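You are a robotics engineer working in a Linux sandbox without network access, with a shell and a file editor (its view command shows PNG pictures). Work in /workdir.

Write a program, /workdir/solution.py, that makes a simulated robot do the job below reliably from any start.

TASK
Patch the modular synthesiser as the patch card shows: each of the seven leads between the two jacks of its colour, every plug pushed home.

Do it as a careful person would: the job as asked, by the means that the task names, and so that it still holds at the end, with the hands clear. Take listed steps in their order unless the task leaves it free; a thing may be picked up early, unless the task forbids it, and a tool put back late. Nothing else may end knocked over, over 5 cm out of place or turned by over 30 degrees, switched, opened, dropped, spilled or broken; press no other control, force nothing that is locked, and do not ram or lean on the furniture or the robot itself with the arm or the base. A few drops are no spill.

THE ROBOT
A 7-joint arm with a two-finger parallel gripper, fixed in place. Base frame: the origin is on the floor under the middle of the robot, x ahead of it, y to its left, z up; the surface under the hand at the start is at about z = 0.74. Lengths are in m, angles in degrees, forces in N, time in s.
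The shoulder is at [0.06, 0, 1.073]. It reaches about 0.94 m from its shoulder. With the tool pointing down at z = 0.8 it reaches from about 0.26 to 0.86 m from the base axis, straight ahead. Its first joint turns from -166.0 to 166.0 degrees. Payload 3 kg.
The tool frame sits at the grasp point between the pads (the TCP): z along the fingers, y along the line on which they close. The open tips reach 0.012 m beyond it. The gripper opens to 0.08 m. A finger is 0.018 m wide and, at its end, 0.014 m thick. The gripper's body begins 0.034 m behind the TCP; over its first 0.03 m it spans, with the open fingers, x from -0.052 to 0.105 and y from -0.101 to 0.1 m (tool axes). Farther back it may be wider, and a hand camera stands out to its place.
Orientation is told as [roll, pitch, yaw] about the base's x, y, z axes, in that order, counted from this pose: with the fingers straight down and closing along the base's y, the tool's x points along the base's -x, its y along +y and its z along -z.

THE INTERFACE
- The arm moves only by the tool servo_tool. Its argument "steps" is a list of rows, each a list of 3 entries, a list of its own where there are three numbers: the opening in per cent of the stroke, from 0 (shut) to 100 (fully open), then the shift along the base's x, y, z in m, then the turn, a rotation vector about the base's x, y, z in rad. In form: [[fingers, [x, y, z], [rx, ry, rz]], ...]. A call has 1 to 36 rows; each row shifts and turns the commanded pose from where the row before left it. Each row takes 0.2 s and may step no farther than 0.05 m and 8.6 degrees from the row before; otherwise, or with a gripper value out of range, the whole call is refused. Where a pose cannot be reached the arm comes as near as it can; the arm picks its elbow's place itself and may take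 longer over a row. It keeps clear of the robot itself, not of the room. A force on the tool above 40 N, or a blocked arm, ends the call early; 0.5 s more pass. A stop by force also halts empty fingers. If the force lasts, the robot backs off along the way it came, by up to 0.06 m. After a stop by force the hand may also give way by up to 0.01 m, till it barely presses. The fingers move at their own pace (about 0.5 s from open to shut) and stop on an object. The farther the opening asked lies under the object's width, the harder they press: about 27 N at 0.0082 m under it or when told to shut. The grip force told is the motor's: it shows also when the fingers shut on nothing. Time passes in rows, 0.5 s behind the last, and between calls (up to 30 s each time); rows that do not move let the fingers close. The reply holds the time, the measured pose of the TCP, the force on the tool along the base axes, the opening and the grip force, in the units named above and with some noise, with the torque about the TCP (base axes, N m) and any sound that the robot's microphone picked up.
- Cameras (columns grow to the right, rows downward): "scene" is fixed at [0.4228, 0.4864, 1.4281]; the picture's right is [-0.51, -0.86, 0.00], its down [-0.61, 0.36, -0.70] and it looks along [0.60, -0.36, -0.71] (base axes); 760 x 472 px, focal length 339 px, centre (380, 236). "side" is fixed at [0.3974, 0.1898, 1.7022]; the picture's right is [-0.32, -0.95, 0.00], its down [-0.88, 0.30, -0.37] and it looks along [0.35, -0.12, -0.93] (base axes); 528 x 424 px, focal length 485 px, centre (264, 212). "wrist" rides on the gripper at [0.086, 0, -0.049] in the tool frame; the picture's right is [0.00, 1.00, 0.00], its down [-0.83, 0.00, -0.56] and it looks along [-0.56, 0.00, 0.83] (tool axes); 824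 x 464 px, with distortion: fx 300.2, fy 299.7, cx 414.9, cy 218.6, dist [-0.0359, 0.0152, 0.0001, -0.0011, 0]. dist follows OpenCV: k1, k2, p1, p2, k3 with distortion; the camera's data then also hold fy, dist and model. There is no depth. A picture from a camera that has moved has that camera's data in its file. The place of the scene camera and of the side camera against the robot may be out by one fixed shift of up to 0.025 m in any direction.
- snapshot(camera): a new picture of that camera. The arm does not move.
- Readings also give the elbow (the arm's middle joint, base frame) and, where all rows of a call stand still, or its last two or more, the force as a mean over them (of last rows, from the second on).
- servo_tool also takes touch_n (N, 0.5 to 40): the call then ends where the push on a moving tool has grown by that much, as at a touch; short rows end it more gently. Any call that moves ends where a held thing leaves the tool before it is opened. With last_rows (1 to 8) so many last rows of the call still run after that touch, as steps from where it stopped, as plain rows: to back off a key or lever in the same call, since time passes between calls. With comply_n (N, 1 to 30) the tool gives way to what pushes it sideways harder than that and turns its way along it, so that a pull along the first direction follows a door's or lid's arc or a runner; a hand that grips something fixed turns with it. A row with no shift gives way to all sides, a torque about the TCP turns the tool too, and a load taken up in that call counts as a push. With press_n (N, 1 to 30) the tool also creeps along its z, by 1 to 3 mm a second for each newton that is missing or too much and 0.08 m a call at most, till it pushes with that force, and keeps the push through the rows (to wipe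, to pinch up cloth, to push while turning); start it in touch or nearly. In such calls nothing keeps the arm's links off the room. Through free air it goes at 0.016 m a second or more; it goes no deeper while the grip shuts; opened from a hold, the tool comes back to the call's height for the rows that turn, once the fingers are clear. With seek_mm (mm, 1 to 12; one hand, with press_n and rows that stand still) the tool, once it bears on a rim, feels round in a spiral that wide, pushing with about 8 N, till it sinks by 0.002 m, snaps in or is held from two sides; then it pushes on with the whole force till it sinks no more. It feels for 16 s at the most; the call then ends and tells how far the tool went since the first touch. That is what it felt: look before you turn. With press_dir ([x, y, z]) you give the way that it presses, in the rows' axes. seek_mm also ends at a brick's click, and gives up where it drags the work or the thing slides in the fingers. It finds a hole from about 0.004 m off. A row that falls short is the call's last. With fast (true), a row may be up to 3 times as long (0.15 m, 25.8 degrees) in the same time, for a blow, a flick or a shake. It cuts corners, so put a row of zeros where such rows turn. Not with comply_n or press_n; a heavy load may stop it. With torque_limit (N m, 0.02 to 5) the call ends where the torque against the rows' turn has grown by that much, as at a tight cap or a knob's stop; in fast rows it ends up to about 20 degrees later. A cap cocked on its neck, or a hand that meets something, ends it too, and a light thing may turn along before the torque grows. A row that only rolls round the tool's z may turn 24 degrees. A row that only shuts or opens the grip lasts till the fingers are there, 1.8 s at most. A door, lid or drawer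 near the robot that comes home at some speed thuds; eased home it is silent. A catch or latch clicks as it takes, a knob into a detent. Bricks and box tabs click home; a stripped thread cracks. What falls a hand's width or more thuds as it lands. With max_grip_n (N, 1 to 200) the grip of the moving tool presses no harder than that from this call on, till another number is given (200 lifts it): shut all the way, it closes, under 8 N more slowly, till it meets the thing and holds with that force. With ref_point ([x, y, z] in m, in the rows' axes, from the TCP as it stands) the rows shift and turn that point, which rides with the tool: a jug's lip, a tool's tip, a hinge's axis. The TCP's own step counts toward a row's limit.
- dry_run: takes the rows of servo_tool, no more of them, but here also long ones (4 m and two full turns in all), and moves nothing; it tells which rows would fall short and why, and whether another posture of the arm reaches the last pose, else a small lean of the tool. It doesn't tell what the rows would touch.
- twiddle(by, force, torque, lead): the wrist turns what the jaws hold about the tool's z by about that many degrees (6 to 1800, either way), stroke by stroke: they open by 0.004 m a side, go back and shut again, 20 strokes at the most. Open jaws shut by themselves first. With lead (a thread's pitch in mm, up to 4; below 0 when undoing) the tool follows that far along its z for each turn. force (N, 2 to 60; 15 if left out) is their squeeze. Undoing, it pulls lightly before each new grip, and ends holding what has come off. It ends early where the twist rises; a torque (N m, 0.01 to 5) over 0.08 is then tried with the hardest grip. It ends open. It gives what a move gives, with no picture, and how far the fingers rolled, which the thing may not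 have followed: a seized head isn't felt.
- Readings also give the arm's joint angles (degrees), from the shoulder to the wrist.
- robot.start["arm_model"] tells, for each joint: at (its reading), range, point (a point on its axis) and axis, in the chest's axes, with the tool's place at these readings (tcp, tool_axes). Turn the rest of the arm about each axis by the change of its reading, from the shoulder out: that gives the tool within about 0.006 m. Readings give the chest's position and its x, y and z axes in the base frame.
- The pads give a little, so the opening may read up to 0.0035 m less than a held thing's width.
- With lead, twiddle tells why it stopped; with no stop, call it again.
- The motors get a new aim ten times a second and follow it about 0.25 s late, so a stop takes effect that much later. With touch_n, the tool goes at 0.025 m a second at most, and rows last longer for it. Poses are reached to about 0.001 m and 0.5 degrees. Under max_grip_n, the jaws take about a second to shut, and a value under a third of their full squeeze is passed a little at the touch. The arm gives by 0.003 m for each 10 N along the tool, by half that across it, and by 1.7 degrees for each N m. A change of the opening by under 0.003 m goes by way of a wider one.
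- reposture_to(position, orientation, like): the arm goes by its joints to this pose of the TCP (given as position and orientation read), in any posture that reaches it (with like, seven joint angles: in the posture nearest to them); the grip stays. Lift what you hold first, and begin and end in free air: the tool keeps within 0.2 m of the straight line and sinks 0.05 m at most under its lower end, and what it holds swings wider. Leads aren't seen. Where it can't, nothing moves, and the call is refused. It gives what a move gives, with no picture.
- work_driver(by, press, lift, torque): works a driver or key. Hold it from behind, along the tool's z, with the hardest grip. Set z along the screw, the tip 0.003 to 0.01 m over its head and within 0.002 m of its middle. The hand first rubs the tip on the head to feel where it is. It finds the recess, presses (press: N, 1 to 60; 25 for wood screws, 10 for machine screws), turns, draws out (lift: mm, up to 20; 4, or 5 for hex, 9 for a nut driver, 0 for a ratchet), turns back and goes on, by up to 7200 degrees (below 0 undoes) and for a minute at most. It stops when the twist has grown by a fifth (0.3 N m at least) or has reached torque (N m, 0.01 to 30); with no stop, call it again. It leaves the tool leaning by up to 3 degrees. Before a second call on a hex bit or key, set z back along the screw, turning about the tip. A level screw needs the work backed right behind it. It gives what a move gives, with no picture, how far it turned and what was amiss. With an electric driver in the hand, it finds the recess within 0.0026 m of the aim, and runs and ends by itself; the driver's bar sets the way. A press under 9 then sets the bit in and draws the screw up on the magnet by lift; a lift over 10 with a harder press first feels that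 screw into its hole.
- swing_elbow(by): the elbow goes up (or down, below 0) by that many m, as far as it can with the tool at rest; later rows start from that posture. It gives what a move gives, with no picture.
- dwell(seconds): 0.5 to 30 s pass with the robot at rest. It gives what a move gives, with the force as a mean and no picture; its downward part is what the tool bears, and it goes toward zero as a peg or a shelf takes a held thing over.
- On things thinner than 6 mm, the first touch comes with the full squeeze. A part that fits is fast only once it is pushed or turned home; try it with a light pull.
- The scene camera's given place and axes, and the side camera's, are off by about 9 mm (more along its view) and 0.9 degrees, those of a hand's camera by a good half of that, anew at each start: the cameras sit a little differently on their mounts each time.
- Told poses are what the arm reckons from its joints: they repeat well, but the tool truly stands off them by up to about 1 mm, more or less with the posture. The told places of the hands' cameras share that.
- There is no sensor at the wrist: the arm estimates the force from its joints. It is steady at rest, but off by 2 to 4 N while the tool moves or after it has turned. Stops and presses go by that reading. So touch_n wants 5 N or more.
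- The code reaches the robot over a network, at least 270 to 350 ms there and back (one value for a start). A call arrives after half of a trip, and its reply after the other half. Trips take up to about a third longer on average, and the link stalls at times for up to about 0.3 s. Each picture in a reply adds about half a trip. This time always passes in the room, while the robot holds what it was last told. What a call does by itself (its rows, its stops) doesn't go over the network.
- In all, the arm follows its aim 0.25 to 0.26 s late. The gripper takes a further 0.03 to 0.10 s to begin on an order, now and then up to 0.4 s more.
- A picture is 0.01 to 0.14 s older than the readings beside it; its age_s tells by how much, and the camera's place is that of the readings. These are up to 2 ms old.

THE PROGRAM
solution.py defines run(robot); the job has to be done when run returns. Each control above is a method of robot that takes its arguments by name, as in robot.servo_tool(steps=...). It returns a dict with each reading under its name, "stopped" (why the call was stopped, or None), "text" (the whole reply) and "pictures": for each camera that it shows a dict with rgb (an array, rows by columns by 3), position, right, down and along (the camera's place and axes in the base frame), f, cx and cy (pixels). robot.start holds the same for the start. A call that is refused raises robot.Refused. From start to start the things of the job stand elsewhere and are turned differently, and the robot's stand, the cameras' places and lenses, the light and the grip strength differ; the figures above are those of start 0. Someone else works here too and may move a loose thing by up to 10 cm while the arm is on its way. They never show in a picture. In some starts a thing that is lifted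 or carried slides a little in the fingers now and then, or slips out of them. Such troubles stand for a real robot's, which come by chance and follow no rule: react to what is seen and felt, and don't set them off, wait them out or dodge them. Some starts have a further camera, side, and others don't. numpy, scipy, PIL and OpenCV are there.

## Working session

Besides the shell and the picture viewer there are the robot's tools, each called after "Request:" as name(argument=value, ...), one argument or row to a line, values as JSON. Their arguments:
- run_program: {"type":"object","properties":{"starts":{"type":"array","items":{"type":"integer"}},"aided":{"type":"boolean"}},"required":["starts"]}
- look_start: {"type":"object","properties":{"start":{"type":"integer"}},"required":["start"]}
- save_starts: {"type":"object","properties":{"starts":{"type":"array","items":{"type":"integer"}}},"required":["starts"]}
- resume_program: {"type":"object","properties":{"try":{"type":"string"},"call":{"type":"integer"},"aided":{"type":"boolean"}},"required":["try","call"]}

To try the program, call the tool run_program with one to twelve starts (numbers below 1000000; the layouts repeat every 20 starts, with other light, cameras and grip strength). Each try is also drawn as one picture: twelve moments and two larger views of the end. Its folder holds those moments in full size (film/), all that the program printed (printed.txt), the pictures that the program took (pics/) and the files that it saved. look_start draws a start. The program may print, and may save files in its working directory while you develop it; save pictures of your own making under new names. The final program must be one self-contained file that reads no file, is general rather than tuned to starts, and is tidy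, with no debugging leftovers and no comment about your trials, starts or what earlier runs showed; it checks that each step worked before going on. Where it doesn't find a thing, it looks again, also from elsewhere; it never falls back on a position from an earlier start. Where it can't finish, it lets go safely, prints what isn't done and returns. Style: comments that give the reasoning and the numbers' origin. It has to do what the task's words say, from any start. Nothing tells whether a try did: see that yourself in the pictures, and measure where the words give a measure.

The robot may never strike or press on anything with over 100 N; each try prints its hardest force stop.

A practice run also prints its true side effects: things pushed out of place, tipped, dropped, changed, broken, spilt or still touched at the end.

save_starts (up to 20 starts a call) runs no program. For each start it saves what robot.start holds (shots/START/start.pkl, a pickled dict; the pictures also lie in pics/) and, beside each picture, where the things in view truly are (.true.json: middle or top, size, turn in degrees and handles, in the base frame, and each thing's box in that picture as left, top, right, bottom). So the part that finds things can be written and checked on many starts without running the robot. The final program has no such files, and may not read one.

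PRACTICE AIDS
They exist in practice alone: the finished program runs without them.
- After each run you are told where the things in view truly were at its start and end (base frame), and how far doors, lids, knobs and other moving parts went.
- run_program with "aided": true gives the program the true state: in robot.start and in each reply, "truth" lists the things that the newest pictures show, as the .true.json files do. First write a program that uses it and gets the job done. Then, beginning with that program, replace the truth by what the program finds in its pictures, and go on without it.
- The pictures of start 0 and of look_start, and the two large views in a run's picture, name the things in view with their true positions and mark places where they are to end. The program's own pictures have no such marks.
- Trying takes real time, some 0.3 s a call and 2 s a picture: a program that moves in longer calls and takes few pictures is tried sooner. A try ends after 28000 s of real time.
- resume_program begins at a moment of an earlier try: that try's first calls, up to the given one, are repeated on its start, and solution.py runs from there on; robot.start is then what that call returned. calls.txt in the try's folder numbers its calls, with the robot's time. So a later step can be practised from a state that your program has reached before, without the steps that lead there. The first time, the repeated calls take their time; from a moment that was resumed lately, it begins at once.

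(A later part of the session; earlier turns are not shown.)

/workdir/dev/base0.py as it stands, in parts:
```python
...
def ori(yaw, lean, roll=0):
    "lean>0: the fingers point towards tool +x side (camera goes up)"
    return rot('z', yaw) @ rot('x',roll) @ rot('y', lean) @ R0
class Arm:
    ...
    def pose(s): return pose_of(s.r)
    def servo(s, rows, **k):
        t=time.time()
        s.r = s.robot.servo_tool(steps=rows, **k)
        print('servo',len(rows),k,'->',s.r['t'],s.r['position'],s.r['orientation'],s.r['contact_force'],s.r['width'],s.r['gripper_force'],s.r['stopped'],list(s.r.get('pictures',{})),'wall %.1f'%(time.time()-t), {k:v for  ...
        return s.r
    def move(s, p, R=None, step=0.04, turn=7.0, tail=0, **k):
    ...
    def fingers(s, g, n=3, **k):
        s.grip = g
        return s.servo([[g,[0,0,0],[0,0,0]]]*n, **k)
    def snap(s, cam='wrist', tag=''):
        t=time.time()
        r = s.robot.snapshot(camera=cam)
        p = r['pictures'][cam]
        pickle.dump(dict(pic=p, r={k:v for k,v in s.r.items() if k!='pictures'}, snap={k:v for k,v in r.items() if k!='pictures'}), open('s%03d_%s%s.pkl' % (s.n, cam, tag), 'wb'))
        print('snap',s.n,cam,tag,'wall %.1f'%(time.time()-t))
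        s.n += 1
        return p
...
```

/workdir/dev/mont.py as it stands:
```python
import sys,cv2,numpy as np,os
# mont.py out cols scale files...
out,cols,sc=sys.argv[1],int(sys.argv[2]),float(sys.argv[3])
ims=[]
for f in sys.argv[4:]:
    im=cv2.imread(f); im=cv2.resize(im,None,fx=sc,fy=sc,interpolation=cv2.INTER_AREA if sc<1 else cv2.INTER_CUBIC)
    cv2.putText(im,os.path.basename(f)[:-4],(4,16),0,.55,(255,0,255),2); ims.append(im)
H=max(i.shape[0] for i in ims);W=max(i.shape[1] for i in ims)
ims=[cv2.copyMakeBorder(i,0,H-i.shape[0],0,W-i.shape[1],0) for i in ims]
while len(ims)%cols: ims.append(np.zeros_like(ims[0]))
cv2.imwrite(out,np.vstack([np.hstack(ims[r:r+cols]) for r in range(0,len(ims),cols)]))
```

View /workdir/pics/a.png

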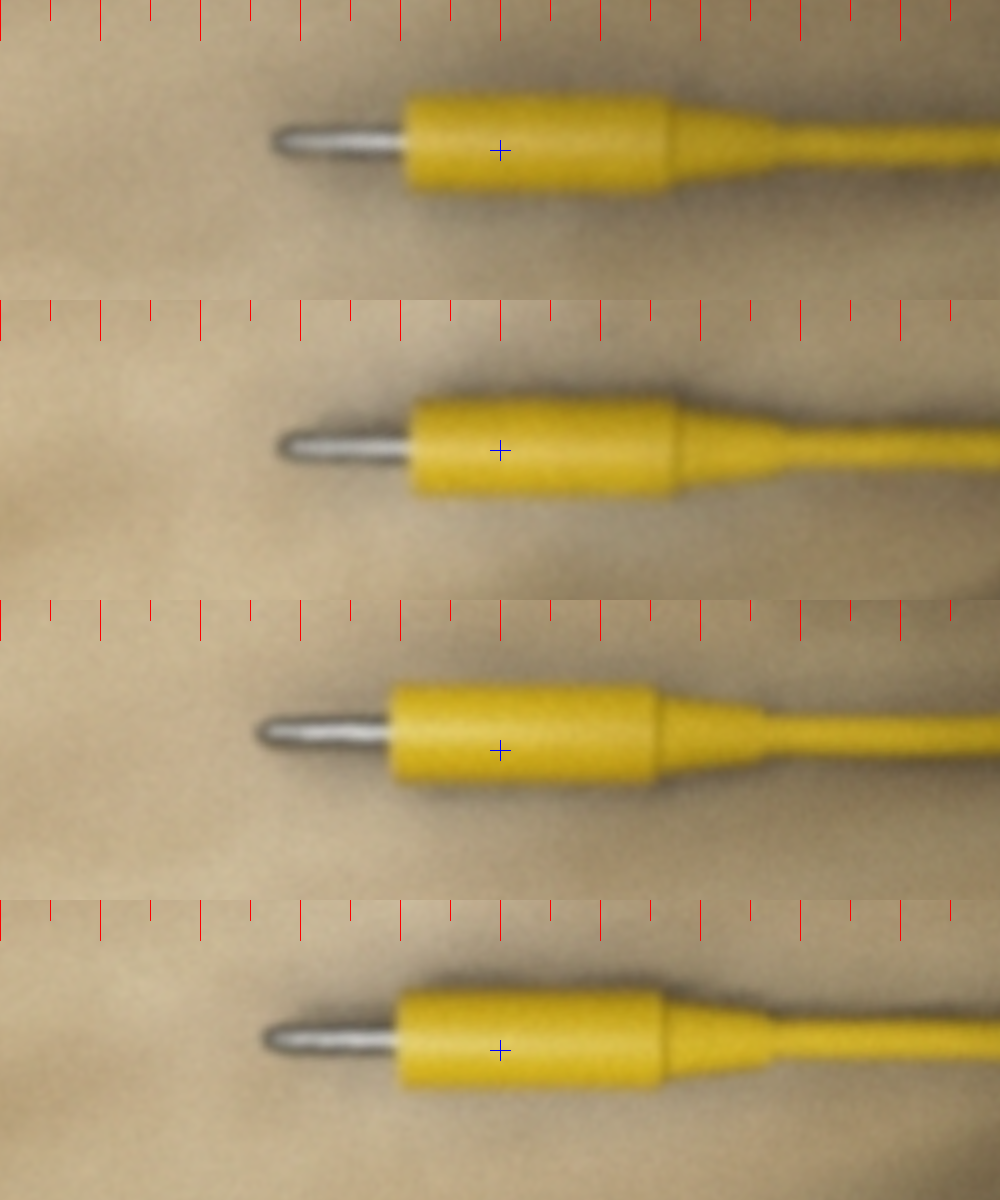

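View /workdir/pics/b.png

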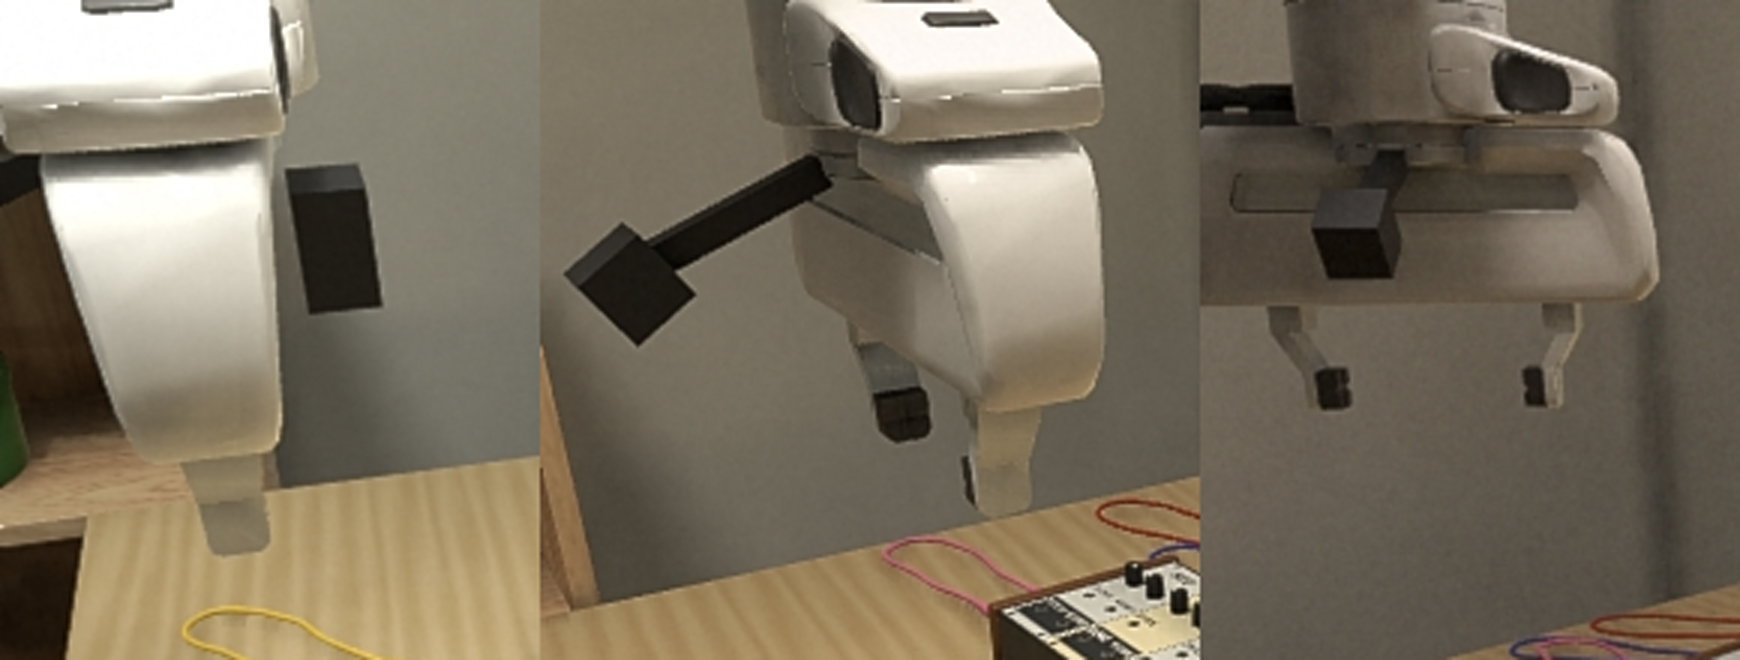

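```bash
cd /workdir/dev; cat > e2.py <<'EOF'
def tru(a,name='yellow'):
    for t in a.r.get('truth',[]):
        if name in t['name']: print('   ',{k:v for k,v in t.items() if k!='box'})
def run(robot):
    a = Arm(robot)
    up=np.array([0,0,1.])
    yaw=13.01; U=np.array([np.sin(np.radians(yaw)),-np.cos(np.radians(yaw)),0]);V=np.cross(up,U)
    C=np.array([0.7011,0.0149,0.7913])
    ax=np.array([-0.342,-0.94,0]); front=np.array([0.487,0.129,0.745])+0.010*ax
    g=front-0.019*ax
    R=ori(70,45)
    a.grip=30
    a.move(g+0.08*up,R); a.move(g+0.025*up,R); a.snap()
    a.move(g-0.0*up,R,step=0.004,touch_n=6); print(a.r['text'])
    p,_=a.pose(); a.move(p+0.001*up,R); a.snap(); p,_=a.pose()
    a.fingers(0); print(a.r['text']); a.snap()
    off=R.T@(front-p); print('off',off)
    a.move(p+0.06*up,R); a.snap(); a.snap('scene')
    J=C-0.098*U-0.043*V
    R2=ori(yaw,-45)
    a.move(p+0.14*up,ori(40,0)); a.snap(); a.snap('scene'); 
    a.move(J+0.05*up-R2@off,R2); a.snap(); a.snap('scene')
    a.move(J+0.019*up-R2@off,R2); print(a.r['text']); a.snap(); a.snap('scene')
    a.move(J-0.003*up-R2@off,R2,step=0.003,touch_n=6); print(a.r['text']); a.snap()
    print('front at',a.pose()[0]+a.pose()[1]@off-J)
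    a.servo([[0,[0,0,0],[0,0,0]]]*10,press_n=15,press_dir=[0,0,-1],seek_mm=4); print(a.r['text']); a.snap(); a.snap('scene')
    print('front at',a.pose()[0]+a.pose()[1]@off-J)
    a.fingers(20); p,_=a.pose(); a.snap()
    a.move(p-0.03*R2[:,2],R2,step=0.01); a.snap()
    a.move(p-0.12*R2[:,2],R2); a.snap(); a.snap('scene')
    a.move((0.45,-0.1,1.0),ori(0,0)); a.snap(); a.snap('scene'); a.snap('side')
EOF
cat base0.py e2.py > ../solution.py
```

```text
(no output)
```

Request:
run_program(
  starts=[0],
)

```text
start 0: the program ran to its end; ended at 47 s after 36 calls; force stops 1, the hardest at 40 N; side effects: none; picture: runs/003_start0/film.png
truly, at the start (base frame, m): red modular lead middle [0.846, 0.308, 0.743]; red patch plug middle [0.843, 0.2, 0.745], turned 166.0 degrees; red patch plug middle [0.884, 0.207, 0.745], turned 171.0 degrees; blue modular lead middle [0.76, 0.362, 0.743]; blue patch plug middle [0.731, 0.257, 0.745], turned 5.0 degrees; blue patch plug middle [0.772, 0.254, 0.745], turned 155.0 degrees; pink modular lead middle [0.652, 0.361, 0.743]; pink patch plug middle [0.61, 0.261, 0.745], turned -1.0 degrees; pink patch plug middle [0.651, 0.253, 0.745], turned 148.0 degrees; yellow modular lead middle [0.504, 0.237, 0.743]; yellow patch plug middle [0.448, 0.144, 0.745], turned -10.0 degrees; yellow patch plug middle [0.487, 0.129, 0.745], turned 45.0 degrees; green modular lead middle [0.798, -0.346, 0.743]; green patch plug middle [0.772, -0.241, 0.745], turned 170.0 degrees; green patch plug middle [0.814, -0.239, 0.745], turned 28.0 degrees; orange modular lead middle [0.695, -0.343, 0.743]
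truly, at the end (base frame, m): red modular lead middle [0.846, 0.308, 0.743]; red patch plug middle [0.843, 0.2, 0.745], turned 166.0 degrees; red patch plug middle [0.884, 0.207, 0.745], turned 171.0 degrees; blue modular lead middle [0.76, 0.362, 0.743]; blue patch plug middle [0.731, 0.257, 0.745], turned 5.0 degrees; blue patch plug middle [0.772, 0.254, 0.745], turned 155.0 degrees; pink modular lead middle [0.652, 0.361, 0.743]; pink patch plug middle [0.61, 0.261, 0.745], turned -1.0 degrees; pink patch plug middle [0.651, 0.253, 0.745], turned 148.0 degrees; yellow modular lead middle [0.504, 0.237, 0.743]; yellow patch plug middle [0.448, 0.144, 0.745], turned -10.0 degrees; yellow patch plug middle [0.487, 0.129, 0.745], turned 149.0 degrees; green modular lead middle [0.798, -0.346, 0.743]; green patch plug middle [0.772, -0.241, 0.745], turned 170.0 degrees; green patch plug middle [0.814, -0.239, 0.745], turned 28.0 degrees; orange modular lead middle [0.695, -0.343, 0.743]
f: [270.0, -140.0]
chest position: [0.0, 0.0002, 1.0731]
chest axes: [[1.0, 0.0, 0.0], [0.0, 1.0, 0.0], [0.0, 0.0, 1.0]]
snap 9 wrist  wall 0.9
snap 10 scene  wall 1.0
servo 8 {'touch_n': 6} -> 26.7 [0.6186, 0.0969, 0.8078] [0.1, -45.1, 12.5] [2.6, 2.3, -0.1] 0.0 20.8 None [] wall 1.5 {}
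t: 26.7
position: [0.6186, 0.0969, 0.8078]
orientation: [0.1, -45.1, 12.5]
contact_force: [2.6, 2.3, -0.1]
ft_torque: [-0.21, 0.2, -0.02]
width: 0.0
gripper_force: 20.8
joint angles: [75.1, 52.0, -57.4, 129.1, 146.6, 33.0, -108.9]
elbow: [0.198, 0.2489, 1.2319]
joints allow a turn about the tool's z of: [270.0, -140.0]
chest position: [0.0, 0.0002, 1.0731]
chest axes: [[1.0, 0.0, 0.0], [0.0, 1.0, 0.0], [0.0, 0.0, 1.0]]
snap 11 wrist  wall 1.0
front at [-7.38990835e-05  3.69236986e-04 -2.73952750e-03]
servo 10 {'press_n': 15, 'press_dir': [0, 0, -1], 'seek_mm': 4} -> 34.9 [0.6178, 0.1062, 0.805] [0.1, -45.0, 12.5] [0.2, 4.0, -1.0] 0.0 0.0 stopped in row 10: the force on the tool passed its limit at 40 N (the readings are from after the stop); the commanded pose is now the measured one [] wall 7.3 {}
t: 34.9
position: [0.6178, 0.1062, 0.805]
orientation: [0.1, -45.0, 12.5]
contact_force: [0.2, 4.0, -1.0]
mean force: [1.5, 2.39, 7.3]
ft_torque: [-0.22, -0.03, -0.15]
width: 0.0
gripper_force: 0.0
joint angles: [75.8, 52.4, -56.9, 128.4, 147.2, 32.0, -108.4]
elbow: [0.195, 0.252, 1.2299]
joints allow a turn about the tool's z of: [270.0, -140.0]
the tool went since the first touch: [-0.0008, 0.009, 0.0]
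chest position: [0.0, 0.0002, 1.0731]
chest axes: [[1.0, 0.0, 0.0001], [0.0, 1.0, 0.0], [-0.0001, 0.0, 1.0]]
stops so far: 1, the hardest at 40 N
stopped in row 10: the force on the tool passed its limit at 40 N (the readings are from after the stop); the commanded pose is now the measured one
snap 12 wrist  wall 1.1
snap 13 scene  wall 0.8
front at [-0.00090671  0.00966196 -0.00557254]
servo 3 {} -> 37.5 [0.618, 0.1063, 0.805] [0.1, -45.0, 12.5] [0.7, 3.7, -2.2] 0.016 0.0 None [] wall 1.3 {}
snap 14 wrist  wall 1.0
servo 3 {} -> 39.4 [0.597, 0.1018, 0.8263] [0.1, -45.0, 13.0] [1.2, 0.1, -0.2] 0.016 0.0 None [] wall 0.7 {}
snap 15 wrist  wall 1.0
servo 3 {} -> 41.4 [0.5357, 0.087, 0.8894] [0.2, -45.0, 13.0] [0.3, 1.4, -2.2] 0.016 0.0 None [] wall 0.8 {}
snap 16 wrist  wall 1.1
snap 17 scene  wall 1.0
servo 7 {} -> 45.2 [0.4496, -0.1002, 1.0008] [-0.5, 0.2, -0.1] [0.4, 2.5, -0.6] 0.016 0.0 None [] wall 1.4 {}
snap 18 wrist  wall 1.1
snap 19 scene  wall 0.7
snap 20 side  wall 0.6
```

```bash
cd /workdir; grep -E "^(servo|out|off|front)" runs/003_start0/printed.txt | cut -c1-260; P=runs/003_start0/pics; python3 dev/mont.py pics/a.png 2 1 $(ls $P/*wrist.png | sed -n '2,9p')
```

```text
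servo 12 {} -> 3.1 [0.4899, 0.1379, 0.8246] [0.2, 45.2, 70.3] [0.5, -0.4, 0.4] 0.0235 0.1 None [] wall 1.4 {}
servo 2 {} -> 4.4 [0.49, 0.1374, 0.7705] [0.2, 45.1, 70.1] [-1.7, -0.4, -0.1] 0.0235 0.1 None [] wall 0.5 {}
servo 7 {'touch_n': 6} -> 6.6 [0.4901, 0.1376, 0.7631] [-0.5, 44.7, 69.6] [0.8, -0.5, 3.0] 0.0235 0.0 stopped in row 4: the force on the tool changed by as much as was asked; the commanded pose now lies on the row's line, as far along as the tool got [] wall 0
servo 1 {} -> 7.7 [0.4902, 0.1377, 0.7639] [0.1, 45.0, 70.0] [1.1, 0.0, 1.6] 0.0235 0.0 None [] wall 0.7 {}
servo 3 {} -> 9.8 [0.4903, 0.138, 0.7644] [0.1, 45.0, 70.0] [1.3, 1.4, 2.6] 0.0 21.0 None [] wall 1.1 {}
off [2.63474906e-04 3.02005554e-05 2.69921112e-02]
servo 2 {} -> 11.5 [0.4896, 0.1368, 0.8232] [0.1, 45.0, 70.1] [3.2, -0.7, 0.2] 0.0 21.3 None [] wall 0.9 {}
servo 8 {} -> 14.9 [0.4912, 0.1375, 0.9044] [0.2, 0.0, 39.9] [0.7, 0.1, 1.5] 0.0 21.0 None [] wall 1.1 {}
servo 8 {} -> 21.1 [0.6185, 0.0968, 0.8604] [-0.4, -44.8, 13.4] [1.6, 0.8, 0.8] 0.0 20.8 None [] wall 2.5 {}
servo 1 {} -> 23.1 [0.6178, 0.0958, 0.8294] [0.1, -45.2, 13.0] [1.3, -0.2, 0.5] 0.0 20.8 None [] wall 0.6 {}
servo 8 {'touch_n': 6} -> 26.7 [0.6186, 0.0969, 0.8078] [0.1, -45.1, 12.5] [2.6, 2.3, -0.1] 0.0 20.8 None [] wall 1.5 {}
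front at [-7.38990835e-05  3.69236986e-04 -2.73952750e-03]
servo 10 {'press_n': 15, 'press_dir': [0, 0, -1], 'seek_mm': 4} -> 34.9 [0.6178, 0.1062, 0.805] [0.1, -45.0, 12.5] [0.2, 4.0, -1.0] 0.0 0.0 stopped in row 10: the force on the tool passed its limit at 40 N (the readings are from after the stop); the commanded 
front at [-0.00090671  0.00966196 -0.00557254]
servo 3 {} -> 37.5 [0.618, 0.1063, 0.805] [0.1, -45.0, 12.5] [0.7, 3.7, -2.2] 0.016 0.0 None [] wall 1.3 {}
servo 3 {} -> 39.4 [0.597, 0.1018, 0.8263] [0.1, -45.0, 13.0] [1.2, 0.1, -0.2] 0.016 0.0 None [] wall 0.7 {}
servo 3 {} -> 41.4 [0.5357, 0.087, 0.8894] [0.2, -45.0, 13.0] [0.3, 1.4, -2.2] 0.016 0.0 None [] wall 0.8 {}
servo 7 {} -> 45.2 [0.4496, -0.1002, 1.0008] [-0.5, 0.2, -0.1] [0.4, 2.5, -0.6] 0.016 0.0 None [] wall 1.4 {}
```

View /workdir/pics/a.png

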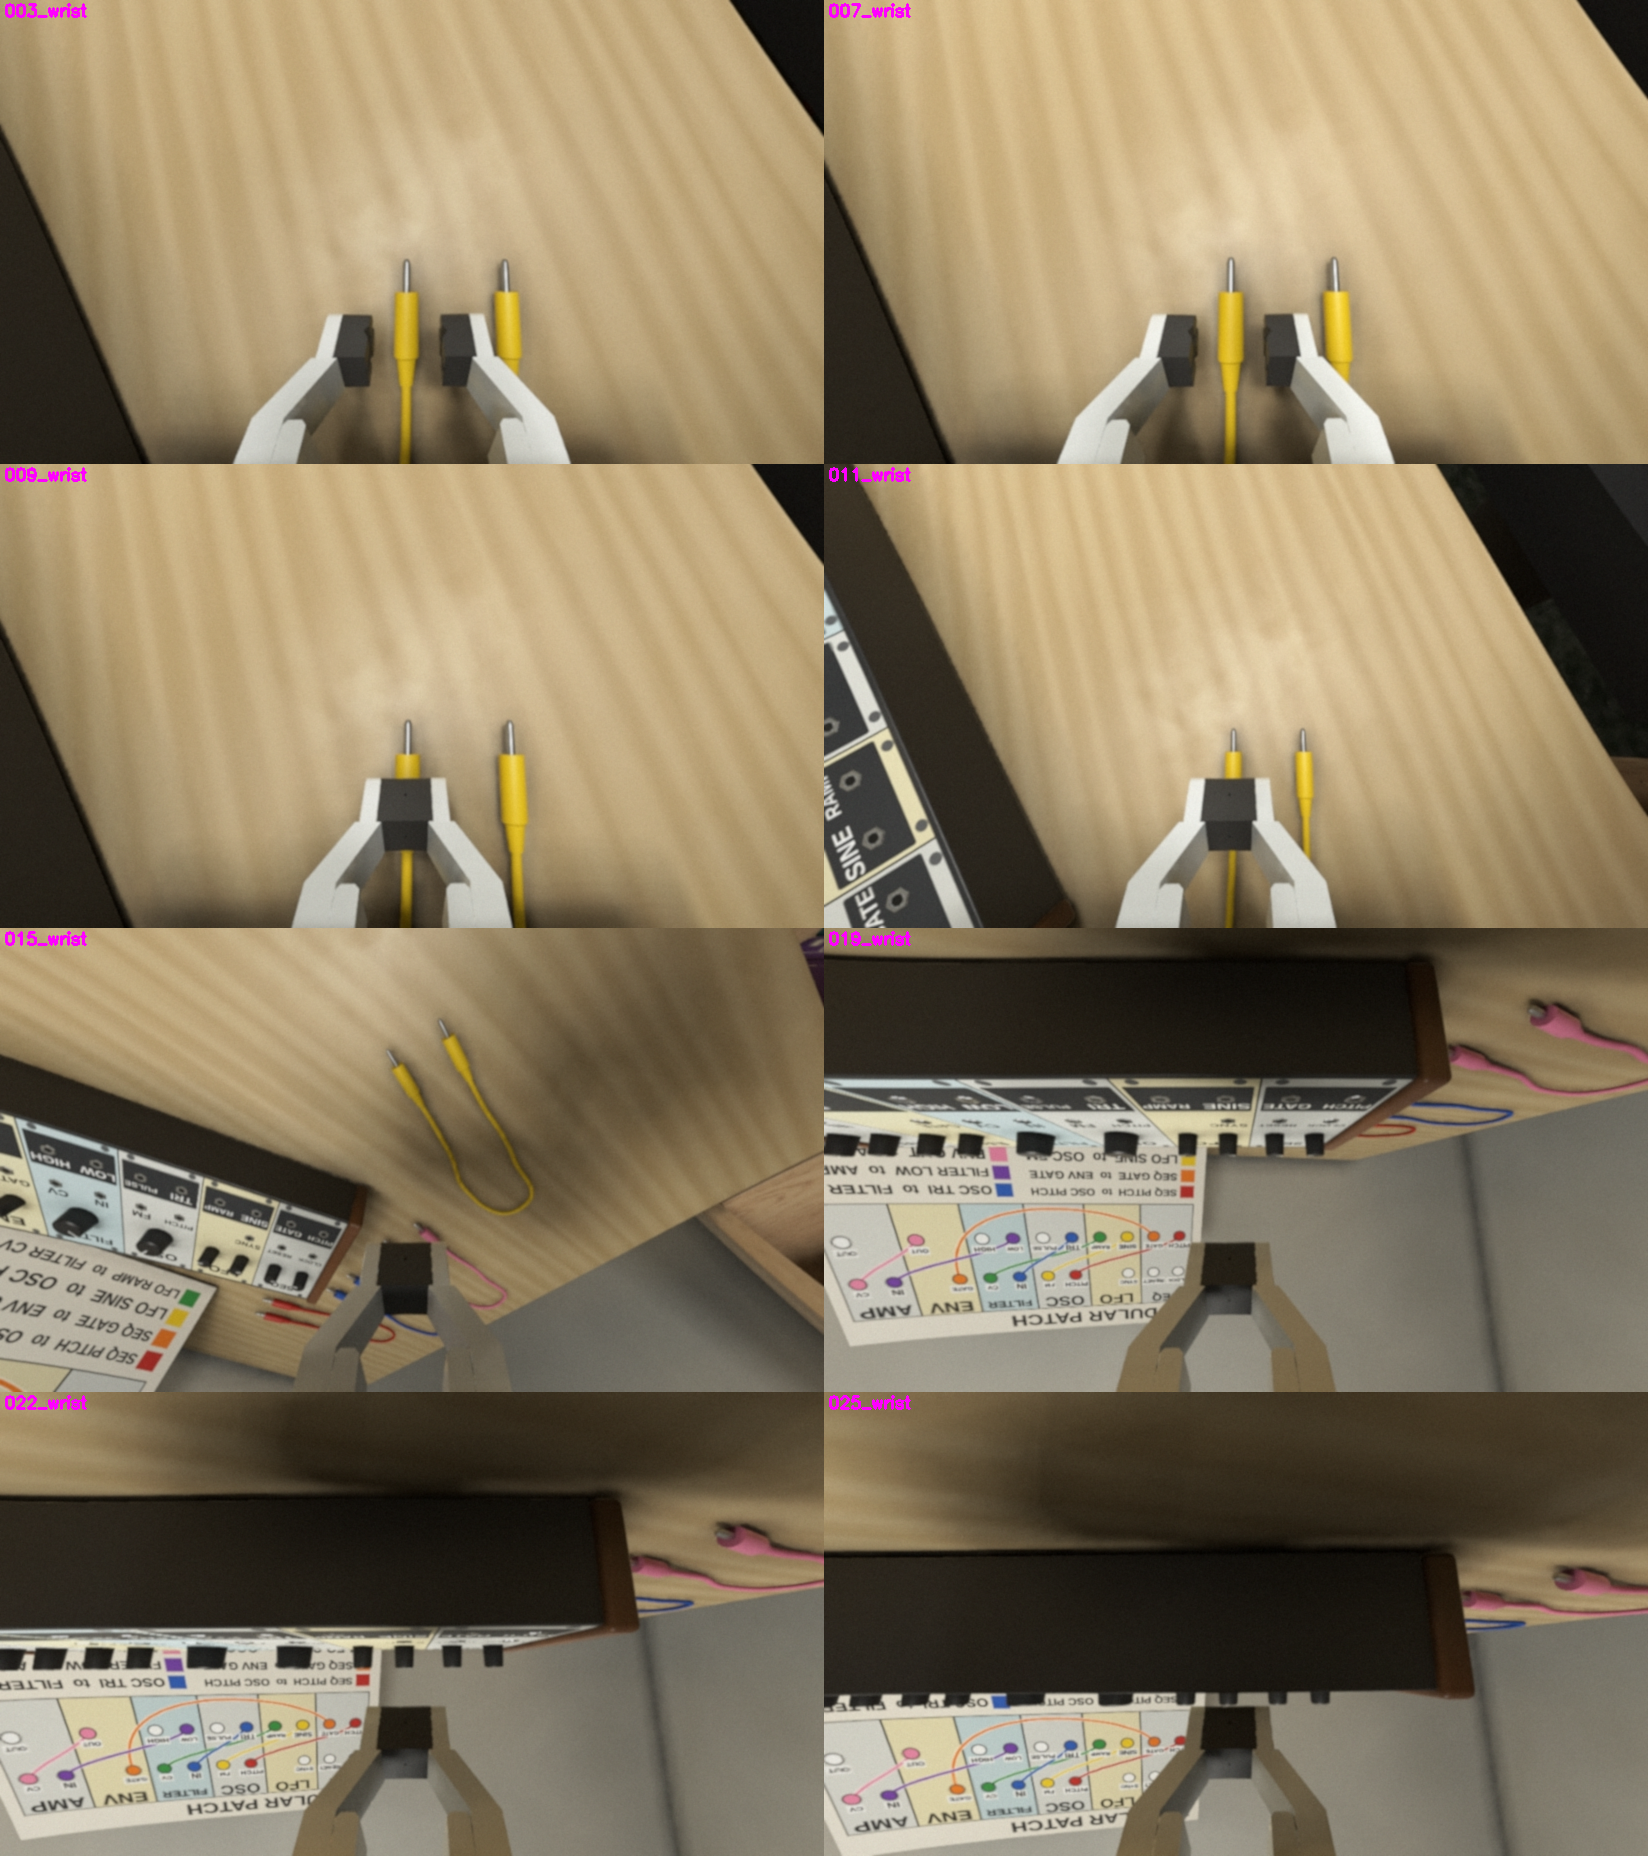

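```bash
cd /workdir/dev; cat > e3.py <<'EOF'
def run(robot):
    a = Arm(robot)
    up=np.array([0,0,1.])
    a.grip=25
    out=[]
    for lean,z0 in ((0,.762),(15,.765),(25,.765),(30,.765),(35,.768),(40,.77),(45,.775),(50,.78),(60,.79),(-10,.765),(-20,.775),(-30,.79),(-45,.815)):
        R=ori(0 if lean<0 else 70,lean)
        p=np.array([0.48,-0.02 ,z0])
        if a.pose()[0][2]<0.8: a.move(a.pose()[0]+0.05*up)
        a.move(p+0.05*up,R); a.move(p,R,tail=2); f0=np.array(a.r['contact_force']); t0=np.array(a.r['ft_torque'])
        a.move(p-0.04*up,R,step=0.0015,touch_n=9)
        a.servo([[a.grip,[0,0,0],[0,0,0]]]*3)
        f=np.array(a.r['mean force'])-f0; t=np.array(a.r['ft_torque'])-t0
        out.append((lean,a.r['position'][2],a.r['orientation'],f.round(1).tolist(),(R.T@t).round(2).tolist()))
    for o in out: print(o)
    a.move(a.pose()[0]+0.05*up)
EOF
cat base0.py e3.py > ../solution.py
```

```text
(no output)
```

Request:
run_program(
  starts=[0],
)

```text
start 0: the program ran to its end; ended at 129 s after 65 calls; force stops 0; side effects: none; picture: runs/004_start0/film.png
truly, at the start (base frame, m): red modular lead middle [0.846, 0.308, 0.743]; red patch plug middle [0.843, 0.2, 0.745], turned 166.0 degrees; red patch plug middle [0.884, 0.207, 0.745], turned 171.0 degrees; blue modular lead middle [0.76, 0.362, 0.743]; blue patch plug middle [0.731, 0.257, 0.745], turned 5.0 degrees; blue patch plug middle [0.772, 0.254, 0.745], turned 155.0 degrees; pink modular lead middle [0.652, 0.361, 0.743]; pink patch plug middle [0.61, 0.261, 0.745], turned -1.0 degrees; pink patch plug middle [0.651, 0.253, 0.745], turned 148.0 degrees; yellow modular lead middle [0.504, 0.237, 0.743]; yellow patch plug middle [0.448, 0.144, 0.745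], turned -10.0 degrees; yellow patch plug middle [0.487, 0.129, 0.745], turned 45.0 degrees; green modular lead middle [0.798, -0.346, 0.743]; green patch plug middle [0.772, -0.241, 0.745], turned 170.0 degrees; green patch plug middle [0.814, -0.239, 0.745], turned 28.0 degrees; orange modular lead middle [0.695, -0.343, 0.743]
truly, at the end (base frame, m): red modular lead middle [0.846, 0.308, 0.743]; red patch plug middle [0.843, 0.2, 0.745], turned 166.0 degrees; red patch plug middle [0.884, 0.207, 0.745], turned 171.0 degrees; blue modular lead middle [0.76, 0.362, 0.743]; blue patch plug middle [0.731, 0.257, 0.745], turned 5.0 degrees; blue patch plug middle [0.772, 0.254, 0.745], turned 155.0 degrees; pink modular lead middle [0.652, 0.361, 0.743]; pink patch plug middle [0.61, 0.261, 0.745], turned -1.0 degrees; pink patch plug middle [0.651, 0.253, 0.745], turned 148.0 degrees; yellow modular lead middle [0.504, 0.237, 0.743]; yellow patch plug middle [0.448, 0.144, 0.745], turned -10.0 degrees; yellow patch plug middle [0.487, 0.129, 0.745], turned 45.0 degrees; green modular lead middle [0.798, -0.346, 0.743]; green patch plug middle [0.772, -0.241, 0.745], turned 170.0 degrees; green patch plug middle [0.814, -0.239, 0.745], turned 28.0 degrees; orange modular lead middle [0.695, -0.343, 0.743]
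 tool got [] wall 1.2 {}
servo 3 {} -> 103.3 [0.4796, -0.0206, 0.7544] [-0.1, -20.0, -0.2] [-0.7, 1.2, 1.5] 0.0194 0.0 None [] wall 0.8 {}
servo 2 {} -> 104.6 [0.4802, -0.0206, 0.805] [-0.1, -20.0, -0.2] [-0.6, 0.9, 0.7] 0.0194 0.0 None [] wall 0.6 {}
servo 2 {} -> 105.8 [0.4799, -0.0201, 0.8396] [0.2, -29.8, 0.2] [2.2, 0.0, -0.6] 0.0194 0.0 None [] wall 0.6 {}
servo 4 {} -> 107.5 [0.4792, -0.0201, 0.7896] [-0.1, -30.2, -0.3] [-0.2, 2.3, -0.2] 0.0194 0.0 None [] wall 0.8 {}
servo 27 {'touch_n': 9} -> 113.6 [0.4794, -0.0201, 0.755] [-0.1, -30.2, 0.3] [-1.9, -2.3, 4.4] 0.0194 0.2 stopped in row 26: the force on the tool changed by as much as was asked; the commanded pose now lies on the row's line, as far along as the tool got [] wall 2.0 {}
servo 3 {} -> 115.1 [0.4795, -0.0201, 0.755] [-0.1, -30.2, 0.3] [-0.4, -2.3, 1.1] 0.0194 0.1 None [] wall 0.7 {}
servo 2 {} -> 116.4 [0.4791, -0.0199, 0.8059] [-0.1, -30.2, 0.3] [-0.2, -0.3, -1.0] 0.0194 0.2 None [] wall 0.5 {}
servo 3 {} -> 118.0 [0.4804, -0.0203, 0.8643] [0.1, -44.7, -0.1] [0.0, -0.5, 0.1] 0.0194 0.0 None [] wall 0.5 {}
servo 4 {} -> 119.6 [0.4802, -0.0196, 0.8149] [0.0, -44.8, 0.0] [0.7, 0.9, -1.0] 0.0194 0.0 None [] wall 0.7 {}
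servo 27 {'touch_n': 9} -> 125.8 [0.4802, -0.0196, 0.7749] [-0.2, -45.3, 0.1] [-0.4, -0.9, 1.2] 0.0194 0.1 None [] wall 2.3 {}
servo 3 {} -> 127.3 [0.4801, -0.0196, 0.7748] [-0.3, -45.3, 0.2] [-0.4, -0.8, 0.6] 0.0194 0.0 None [] wall 0.4 {}
(0, 0.7522, [-0.1, -0.3, 70.0], [2.5, 1.2, 2.8], [-0.29, 0.35, -0.05])
(15, 0.7543, [0.1, 14.9, 70.1], [2.6, 0.7, -2.3], [-0.33, 0.29, -0.2])
(25, 0.7549, [0.1, 24.9, 69.9], [-3.6, -1.2, 1.9], [0.36, -0.42, -0.05])
(30, 0.7552, [0.0, 30.0, 69.7], [4.5, -1.2, 0.1], [-0.21, 0.21, 0.11])
(35, 0.7554, [0.0, 35.2, 70.2], [-3.4, 3.2, -5.3], [0.32, 0.13, -0.3])
(40, 0.7552, [-0.1, 40.0, 70.0], [-1.2, 0.2, 4.6], [-0.19, -0.33, -0.04])
(45, 0.7549, [0.3, 45.1, 70.3], [-3.5, -0.3, 1.4], [0.55, -0.02, 0.13])
(50, 0.7548, [0.5, 50.1, 70.4], [4.9, -1.6, -0.2], [-0.7, -0.22, -0.03])
(60, 0.7629, [0.2, 60.1, 70.0], [-2.7, 1.0, 1.2], [0.35, -0.09, 0.08])
(-10, 0.7535, [0.0, -9.9, 0.0], [-3.6, -1.8, -1.4], [0.02, -0.13, -0.01])
(-20, 0.7544, [-0.1, -20.0, -0.2], [-1.2, 2.5, 2.0], [0.36, -0.12, 0.03])
(-30, 0.755, [-0.1, -30.2, 0.3], [-0.1, -4.6, 1.3], [-0.41, -0.04, -0.02])
(-45, 0.7748, [-0.3, -45.3, 0.2], [-1.2, -1.5, 1.8], [-0.35, 0.12, 0.11])
servo 2 {} -> 128.6 [0.48, -0.0194, 0.8239] [-0.2, -45.2, 0.2] [-0.1, -3.1, 0.9] 0.0194 0.1 None [] wall 0.7 {}
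```

```bash
cd /workdir/dev; python3 - <<'EOF'
s=open('e2.py').read()
s=s.replace("""    a.move(g-0.0*up,R,step=0.004,touch_n=6); print(a.r['text'])
    p,_=a.pose(); a.move(p+0.001*up,R); a.snap(); p,_=a.pose()
""","""    a.move(g+0.0105*up,R,step=0.004,tail=1); p,_=a.pose()
""").replace("touch_n=6","touch_n=9").replace("a.fingers(0); print(a.r['text']); a.snap()","a.fingers(0); print(a.r['text']); a.snap()\n    if a.r['width']<0.004: return")
s=s.replace("a.snap(); a.snap('scene')","a.snap(); a.snap('scene'); tru(a)")
s=s.replace("for t in a.r.get('truth',[])","for t in a.tr.get('truth',[])")
open('e2.py','w').write(s)
s=open('base0.py').read()
s=s.replace("p = r['pictures'][cam]","p = r['pictures'][cam]; s.tr=r")
open('base0.py','w').write(s)
EOF
cat base0.py e2.py > ../solution.py
```

```text
(no output)
```

Request:
run_program(
  starts=[0],
  aided=true,
)

```text
start 0: the program ran to its end; ended at 55 s after 34 calls; force stops 0; side effects: none; picture: runs/005_start0/film.png
truly, at the start (base frame, m): red modular lead middle [0.846, 0.308, 0.743]; red patch plug middle [0.843, 0.2, 0.745], turned 166.0 degrees; red patch plug middle [0.884, 0.207, 0.745], turned 171.0 degrees; blue modular lead middle [0.76, 0.362, 0.743]; blue patch plug middle [0.731, 0.257, 0.745], turned 5.0 degrees; blue patch plug middle [0.772, 0.254, 0.745], turned 155.0 degrees; pink modular lead middle [0.652, 0.361, 0.743]; pink patch plug middle [0.61, 0.261, 0.745], turned -1.0 degrees; pink patch plug middle [0.651, 0.253, 0.745], turned 148.0 degrees; yellow modular lead middle [0.504, 0.237, 0.743]; yellow patch plug middle [0.448, 0.144, 0.745], turned -10.0 degrees; yellow patch plug middle [0.487, 0.129, 0.745], turned 45.0 degrees; green modular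 lead middle [0.798, -0.346, 0.743]; green patch plug middle [0.772, -0.241, 0.745], turned 170.0 degrees; green patch plug middle [0.814, -0.239, 0.745], turned 28.0 degrees; orange modular lead middle [0.695, -0.343, 0.743]
truly, at the end (base frame, m): red modular lead middle [0.846, 0.308, 0.743]; red patch plug middle [0.843, 0.2, 0.745], turned 166.0 degrees; red patch plug middle [0.884, 0.207, 0.745], turned 171.0 degrees; blue modular lead middle [0.76, 0.362, 0.743]; blue patch plug middle [0.731, 0.257, 0.745], turned 5.0 degrees; blue patch plug middle [0.772, 0.254, 0.745], turned 155.0 degrees; pink modular lead middle [0.652, 0.361, 0.743]; pink patch plug middle [0.61, 0.261, 0.745], turned -1.0 degrees; pink patch plug middle [0.651, 0.253, 0.745], turned 152.0 degrees; yellow modular lead middle [0.645, 0.185, 0.773]; yellow patch plug middle [0.509, 0.15, 0.745], turned 111.0 degrees; yellow patch plug middle [0.682, 0.076, 0.803], turned -155.0 degrees; green modular lead middle [0.798, -0.346, 0.743]; green patch plug middle [0.772, -0.241, 0.745], turned 170.0 degrees; green patch plug middle [0.814, -0.239, 0.745], turned 28.0 degrees; orange modular lead middle [0.695, -0.343, 0.743]
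nt angles: [73.3, 49.4, -56.4, 127.6, 144.8, 30.5, -109.3]
elbow: [0.2031, 0.2379, 1.2441]
joints allow a turn about the tool's z of: [270.0, -140.0]
the tool went since the first touch: [0.0037, 0.0029, -0.0056]
chest position: [-0.0001, 0.0002, 1.0731]
chest axes: [[1.0, 0.0, 0.0001], [0.0, 1.0, 0.0], [-0.0001, 0.0, 1.0]]
snap 11 wrist  wall 1.3
snap 12 scene  wall 1.0
    {'name': 'yellow modular lead', 'centre': [0.64, 0.168, 0.79], 'corners': [[0.527, 0.156, 0.745], [0.645, 0.103, 0.836], [0.682, 0.162, 0.833], [0.686, 0.207, 0.775]], 'top_z': 0.859}
    {'name': 'yellow patch plug', 'centre': [0.505, 0.15, 0.745], 'size': [0.01, 0.01, 0.05], 'yaw': 105.0, 'tilt': 90, 'foot_top_z': [0.738, 0.752]}
    {'name': 'yellow patch plug', 'centre': [0.64, 0.102, 0.814], 'size': [0.01, 0.01, 0.05], 'yaw': -168.0, 'tilt': 13, 'foot_top_z': [0.788, 0.84]}
front at [0.00340822 0.00244616 0.00700716]
servo 3 {} -> 45.6 [0.6267, 0.0995, 0.8185] [0.4, -45.1, 11.9] [-1.2, 1.7, -2.2] 0.0166 0.0 None [] wall 1.9 {}
snap 13 wrist  wall 1.1
servo 3 {} -> 47.6 [0.6059, 0.0932, 0.8372] [-0.1, -44.8, 12.8] [0.8, 0.7, -1.4] 0.0166 0.0 None [] wall 0.5 {}
snap 14 wrist  wall 1.0
servo 3 {} -> 49.5 [0.5446, 0.0803, 0.9038] [-0.2, -44.9, 13.0] [-0.1, 0.3, -0.4] 0.0166 0.2 None [] wall 0.6 {}
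snap 15 wrist  wall 1.0
snap 16 scene  wall 0.7
    {'name': 'yellow modular lead', 'centre': [0.645, 0.185, 0.773], 'corners': [[0.53, 0.158, 0.745], [0.681, 0.096, 0.815], [0.686, 0.231, 0.77], [0.659, 0.236, 0.744]], 'top_z': 0.825}
    {'name': 'yellow patch plug', 'centre': [0.509, 0.15, 0.745], 'size': [0.01, 0.01, 0.05], 'yaw': 111.0, 'tilt': 90, 'foot_top_z': [0.738, 0.752]}
    {'name': 'yellow patch plug', 'centre': [0.682, 0.076, 0.803], 'size': [0.01, 0.01, 0.05], 'yaw': -155.0, 'tilt': 60, 'foot_top_z': [0.785, 0.822]}
servo 7 {} -> 53.1 [0.4489, -0.1005, 0.9999] [0.0, -0.2, 0.0] [-2.5, 0.0, 1.2] 0.0166 0.1 None [] wall 1.0 {}
snap 17 wrist  wall 0.7
snap 18 scene  wall 0.6
    {'name': 'yellow modular lead', 'centre': [0.645, 0.185, 0.773], 'corners': [[0.53, 0.158, 0.745], [0.681, 0.096, 0.815], [0.686, 0.231, 0.77], [0.659, 0.236, 0.744]], 'top_z': 0.825}
    {'name': 'yellow patch plug', 'centre': [0.509, 0.15, 0.745], 'size': [0.01, 0.01, 0.05], 'yaw': 111.0, 'tilt': 90, 'foot_top_z': [0.738, 0.752]}
    {'name': 'yellow patch plug', 'centre': [0.682, 0.076, 0.803], 'size': [0.01, 0.01, 0.05], 'yaw': -155.0, 'tilt': 60, 'foot_top_z': [0.785, 0.822]}
snap 19 side  wall 0.5
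```

```bash
cd /workdir; grep -E "^(servo|out|off|front|    \{.name.: .yellow pa)" runs/005_start0/printed.txt | cut -c1-260; P=runs/005_start0/pics; python3 dev/mont.py pics/a.png 3 0.8 $(ls $P/*wrist.png | sed -n '3,14p'); python3 -c "
import cv2,glob,numpy as np
f=sorted(glob.glob('$P/*scene.png'))[1:9]
ims=[cv2.resize(cv2.imread(x)[200:470,320:620],None,fx=1.6,fy=1.6,interpolation=2) for x in f]
while len(ims)<8: ims.append(ims[0]*0)
cv2.imwrite('pics/b.png',np.vstack([np.hstack(ims[:4]),np.hstack(ims[4:])]))"
```

```text
servo 12 {} -> 3.1 [0.49, 0.138, 0.8247] [0.0, 45.2, 69.9] [0.6, -0.6, 0.5] 0.0235 0.1 None [] wall 1.1 {}
servo 2 {} -> 4.3 [0.4898, 0.1376, 0.7709] [0.0, 45.0, 70.2] [-1.3, -0.5, -0.2] 0.0235 0.1 None [] wall 0.5 {}
servo 5 {} -> 6.8 [0.491, 0.1381, 0.7591] [-2.7, 43.6, 67.7] [-3.1, -2.1, 12.0] 0.0235 0.0 None [] wall 0.9 {}
servo 3 {} -> 8.4 [0.4911, 0.1383, 0.7587] [-2.8, 43.4, 67.5] [-4.8, -1.7, 11.9] 0.0088 27.2 None [] wall 1.5 {}
off [0.00411685 0.00064515 0.02405726]
servo 2 {} -> 10.3 [0.4901, 0.1367, 0.8154] [3.1, 46.3, 72.5] [-0.8, -0.8, 0.3] 0.0088 26.9 None [] wall 1.4 {}
    {'name': 'yellow patch plug', 'centre': [0.446, 0.144, 0.745], 'size': [0.01, 0.01, 0.05], 'yaw': 160.0, 'tilt': 90, 'foot_top_z': [0.739, 0.751]}
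    {'name': 'yellow patch plug', 'centre': [0.486, 0.128, 0.803], 'size': [0.01, 0.01, 0.05], 'yaw': 95.0, 'tilt': 94, 'foot_top_z': [0.796, 0.81]}
servo 8 {} -> 13.7 [0.4915, 0.1383, 0.8998] [-0.2, 0.2, 40.1] [-0.9, 1.3, -1.5] 0.0088 26.7 None [] wall 2.5 {}
    {'name': 'yellow patch plug', 'centre': [0.445, 0.143, 0.748], 'size': [0.01, 0.01, 0.05], 'yaw': 140.0, 'tilt': 75, 'foot_top_z': [0.735, 0.76]}
    {'name': 'yellow patch plug', 'centre': [0.493, 0.139, 0.884], 'size': [0.01, 0.01, 0.05], 'yaw': -146.0, 'tilt': 48, 'foot_top_z': [0.863, 0.905]}
servo 8 {} -> 19.4 [0.6231, 0.0971, 0.8607] [-0.1, -45.2, 13.2] [1.0, -0.6, -0.6] 0.0088 27.2 None [] wall 4.2 {}
    {'name': 'yellow patch plug', 'centre': [0.501, 0.15, 0.748], 'size': [0.01, 0.01, 0.05], 'yaw': 112.0, 'tilt': 75, 'foot_top_z': [0.735, 0.761]}
    {'name': 'yellow patch plug', 'centre': [0.635, 0.1, 0.851], 'size': [0.01, 0.01, 0.05], 'yaw': -171.0, 'tilt': 3, 'foot_top_z': [0.826, 0.877]}
servo 1 {} -> 21.4 [0.6232, 0.0963, 0.8303] [-0.2, -45.1, 13.3] [1.0, -0.6, 0.7] 0.0088 27.2 None [] wall 1.1 {}
    {'name': 'yellow patch plug', 'centre': [0.504, 0.15, 0.746], 'size': [0.01, 0.01, 0.05], 'yaw': 107.0, 'tilt': 86, 'foot_top_z': [0.737, 0.754]}
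    {'name': 'yellow patch plug', 'centre': [0.635, 0.099, 0.821], 'size': [0.01, 0.01, 0.05], 'yaw': -171.0, 'tilt': 3, 'foot_top_z': [0.796, 0.847]}
servo 8 {'touch_n': 9} -> 24.3 [0.6238, 0.0961, 0.8243] [0.4, -44.9, 12.2] [0.1, -0.8, 1.5] 0.0088 27.1 stopped in row 5: the force on the tool changed by as much as was asked; the commanded pose now lies on the row's line, as far along as the tool got [] wall
front at [ 0.00023031 -0.00083792  0.01305692]
servo 10 {'press_n': 15, 'press_dir': [0, 0, -1], 'seek_mm': 4} -> 42.3 [0.6269, 0.0994, 0.8182] [0.5, -45.1, 11.9] [-1.5, 2.4, 3.9] 0.0085 26.6 None [] wall 18.8 {}
    {'name': 'yellow patch plug', 'centre': [0.505, 0.15, 0.745], 'size': [0.01, 0.01, 0.05], 'yaw': 105.0, 'tilt': 90, 'foot_top_z': [0.738, 0.752]}
    {'name': 'yellow patch plug', 'centre': [0.64, 0.102, 0.814], 'size': [0.01, 0.01, 0.05], 'yaw': -168.0, 'tilt': 13, 'foot_top_z': [0.788, 0.84]}
front at [0.00340822 0.00244616 0.00700716]
servo 3 {} -> 45.6 [0.6267, 0.0995, 0.8185] [0.4, -45.1, 11.9] [-1.2, 1.7, -2.2] 0.0166 0.0 None [] wall 1.9 {}
servo 3 {} -> 47.6 [0.6059, 0.0932, 0.8372] [-0.1, -44.8, 12.8] [0.8, 0.7, -1.4] 0.0166 0.0 None [] wall 0.5 {}
servo 3 {} -> 49.5 [0.5446, 0.0803, 0.9038] [-0.2, -44.9, 13.0] [-0.1, 0.3, -0.4] 0.0166 0.2 None [] wall 0.6 {}
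    {'name': 'yellow patch plug', 'centre': [0.509, 0.15, 0.745], 'size': [0.01, 0.01, 0.05], 'yaw': 111.0, 'tilt': 90, 'foot_top_z': [0.738, 0.752]}
    {'name': 'yellow patch plug', 'centre': [0.682, 0.076, 0.803], 'size': [0.01, 0.01, 0.05], 'yaw': -155.0, 'tilt': 60, 'foot_top_z': [0.785, 0.822]}
servo 7 {} -> 53.1 [0.4489, -0.1005, 0.9999] [0.0, -0.2, 0.0] [-2.5, 0.0, 1.2] 0.0166 0.1 None [] wall 1.0 {}
    {'name': 'yellow patch plug', 'centre': [0.509, 0.15, 0.745], 'size': [0.01, 0.01, 0.05], 'yaw': 111.0, 'tilt': 90, 'foot_top_z': [0.738, 0.752]}
    {'name': 'yellow patch plug', 'centre': [0.682, 0.076, 0.803], 'size': [0.01, 0.01, 0.05], 'yaw': -155.0, 'tilt': 60, 'foot_top_z': [0.785, 0.822]}
```

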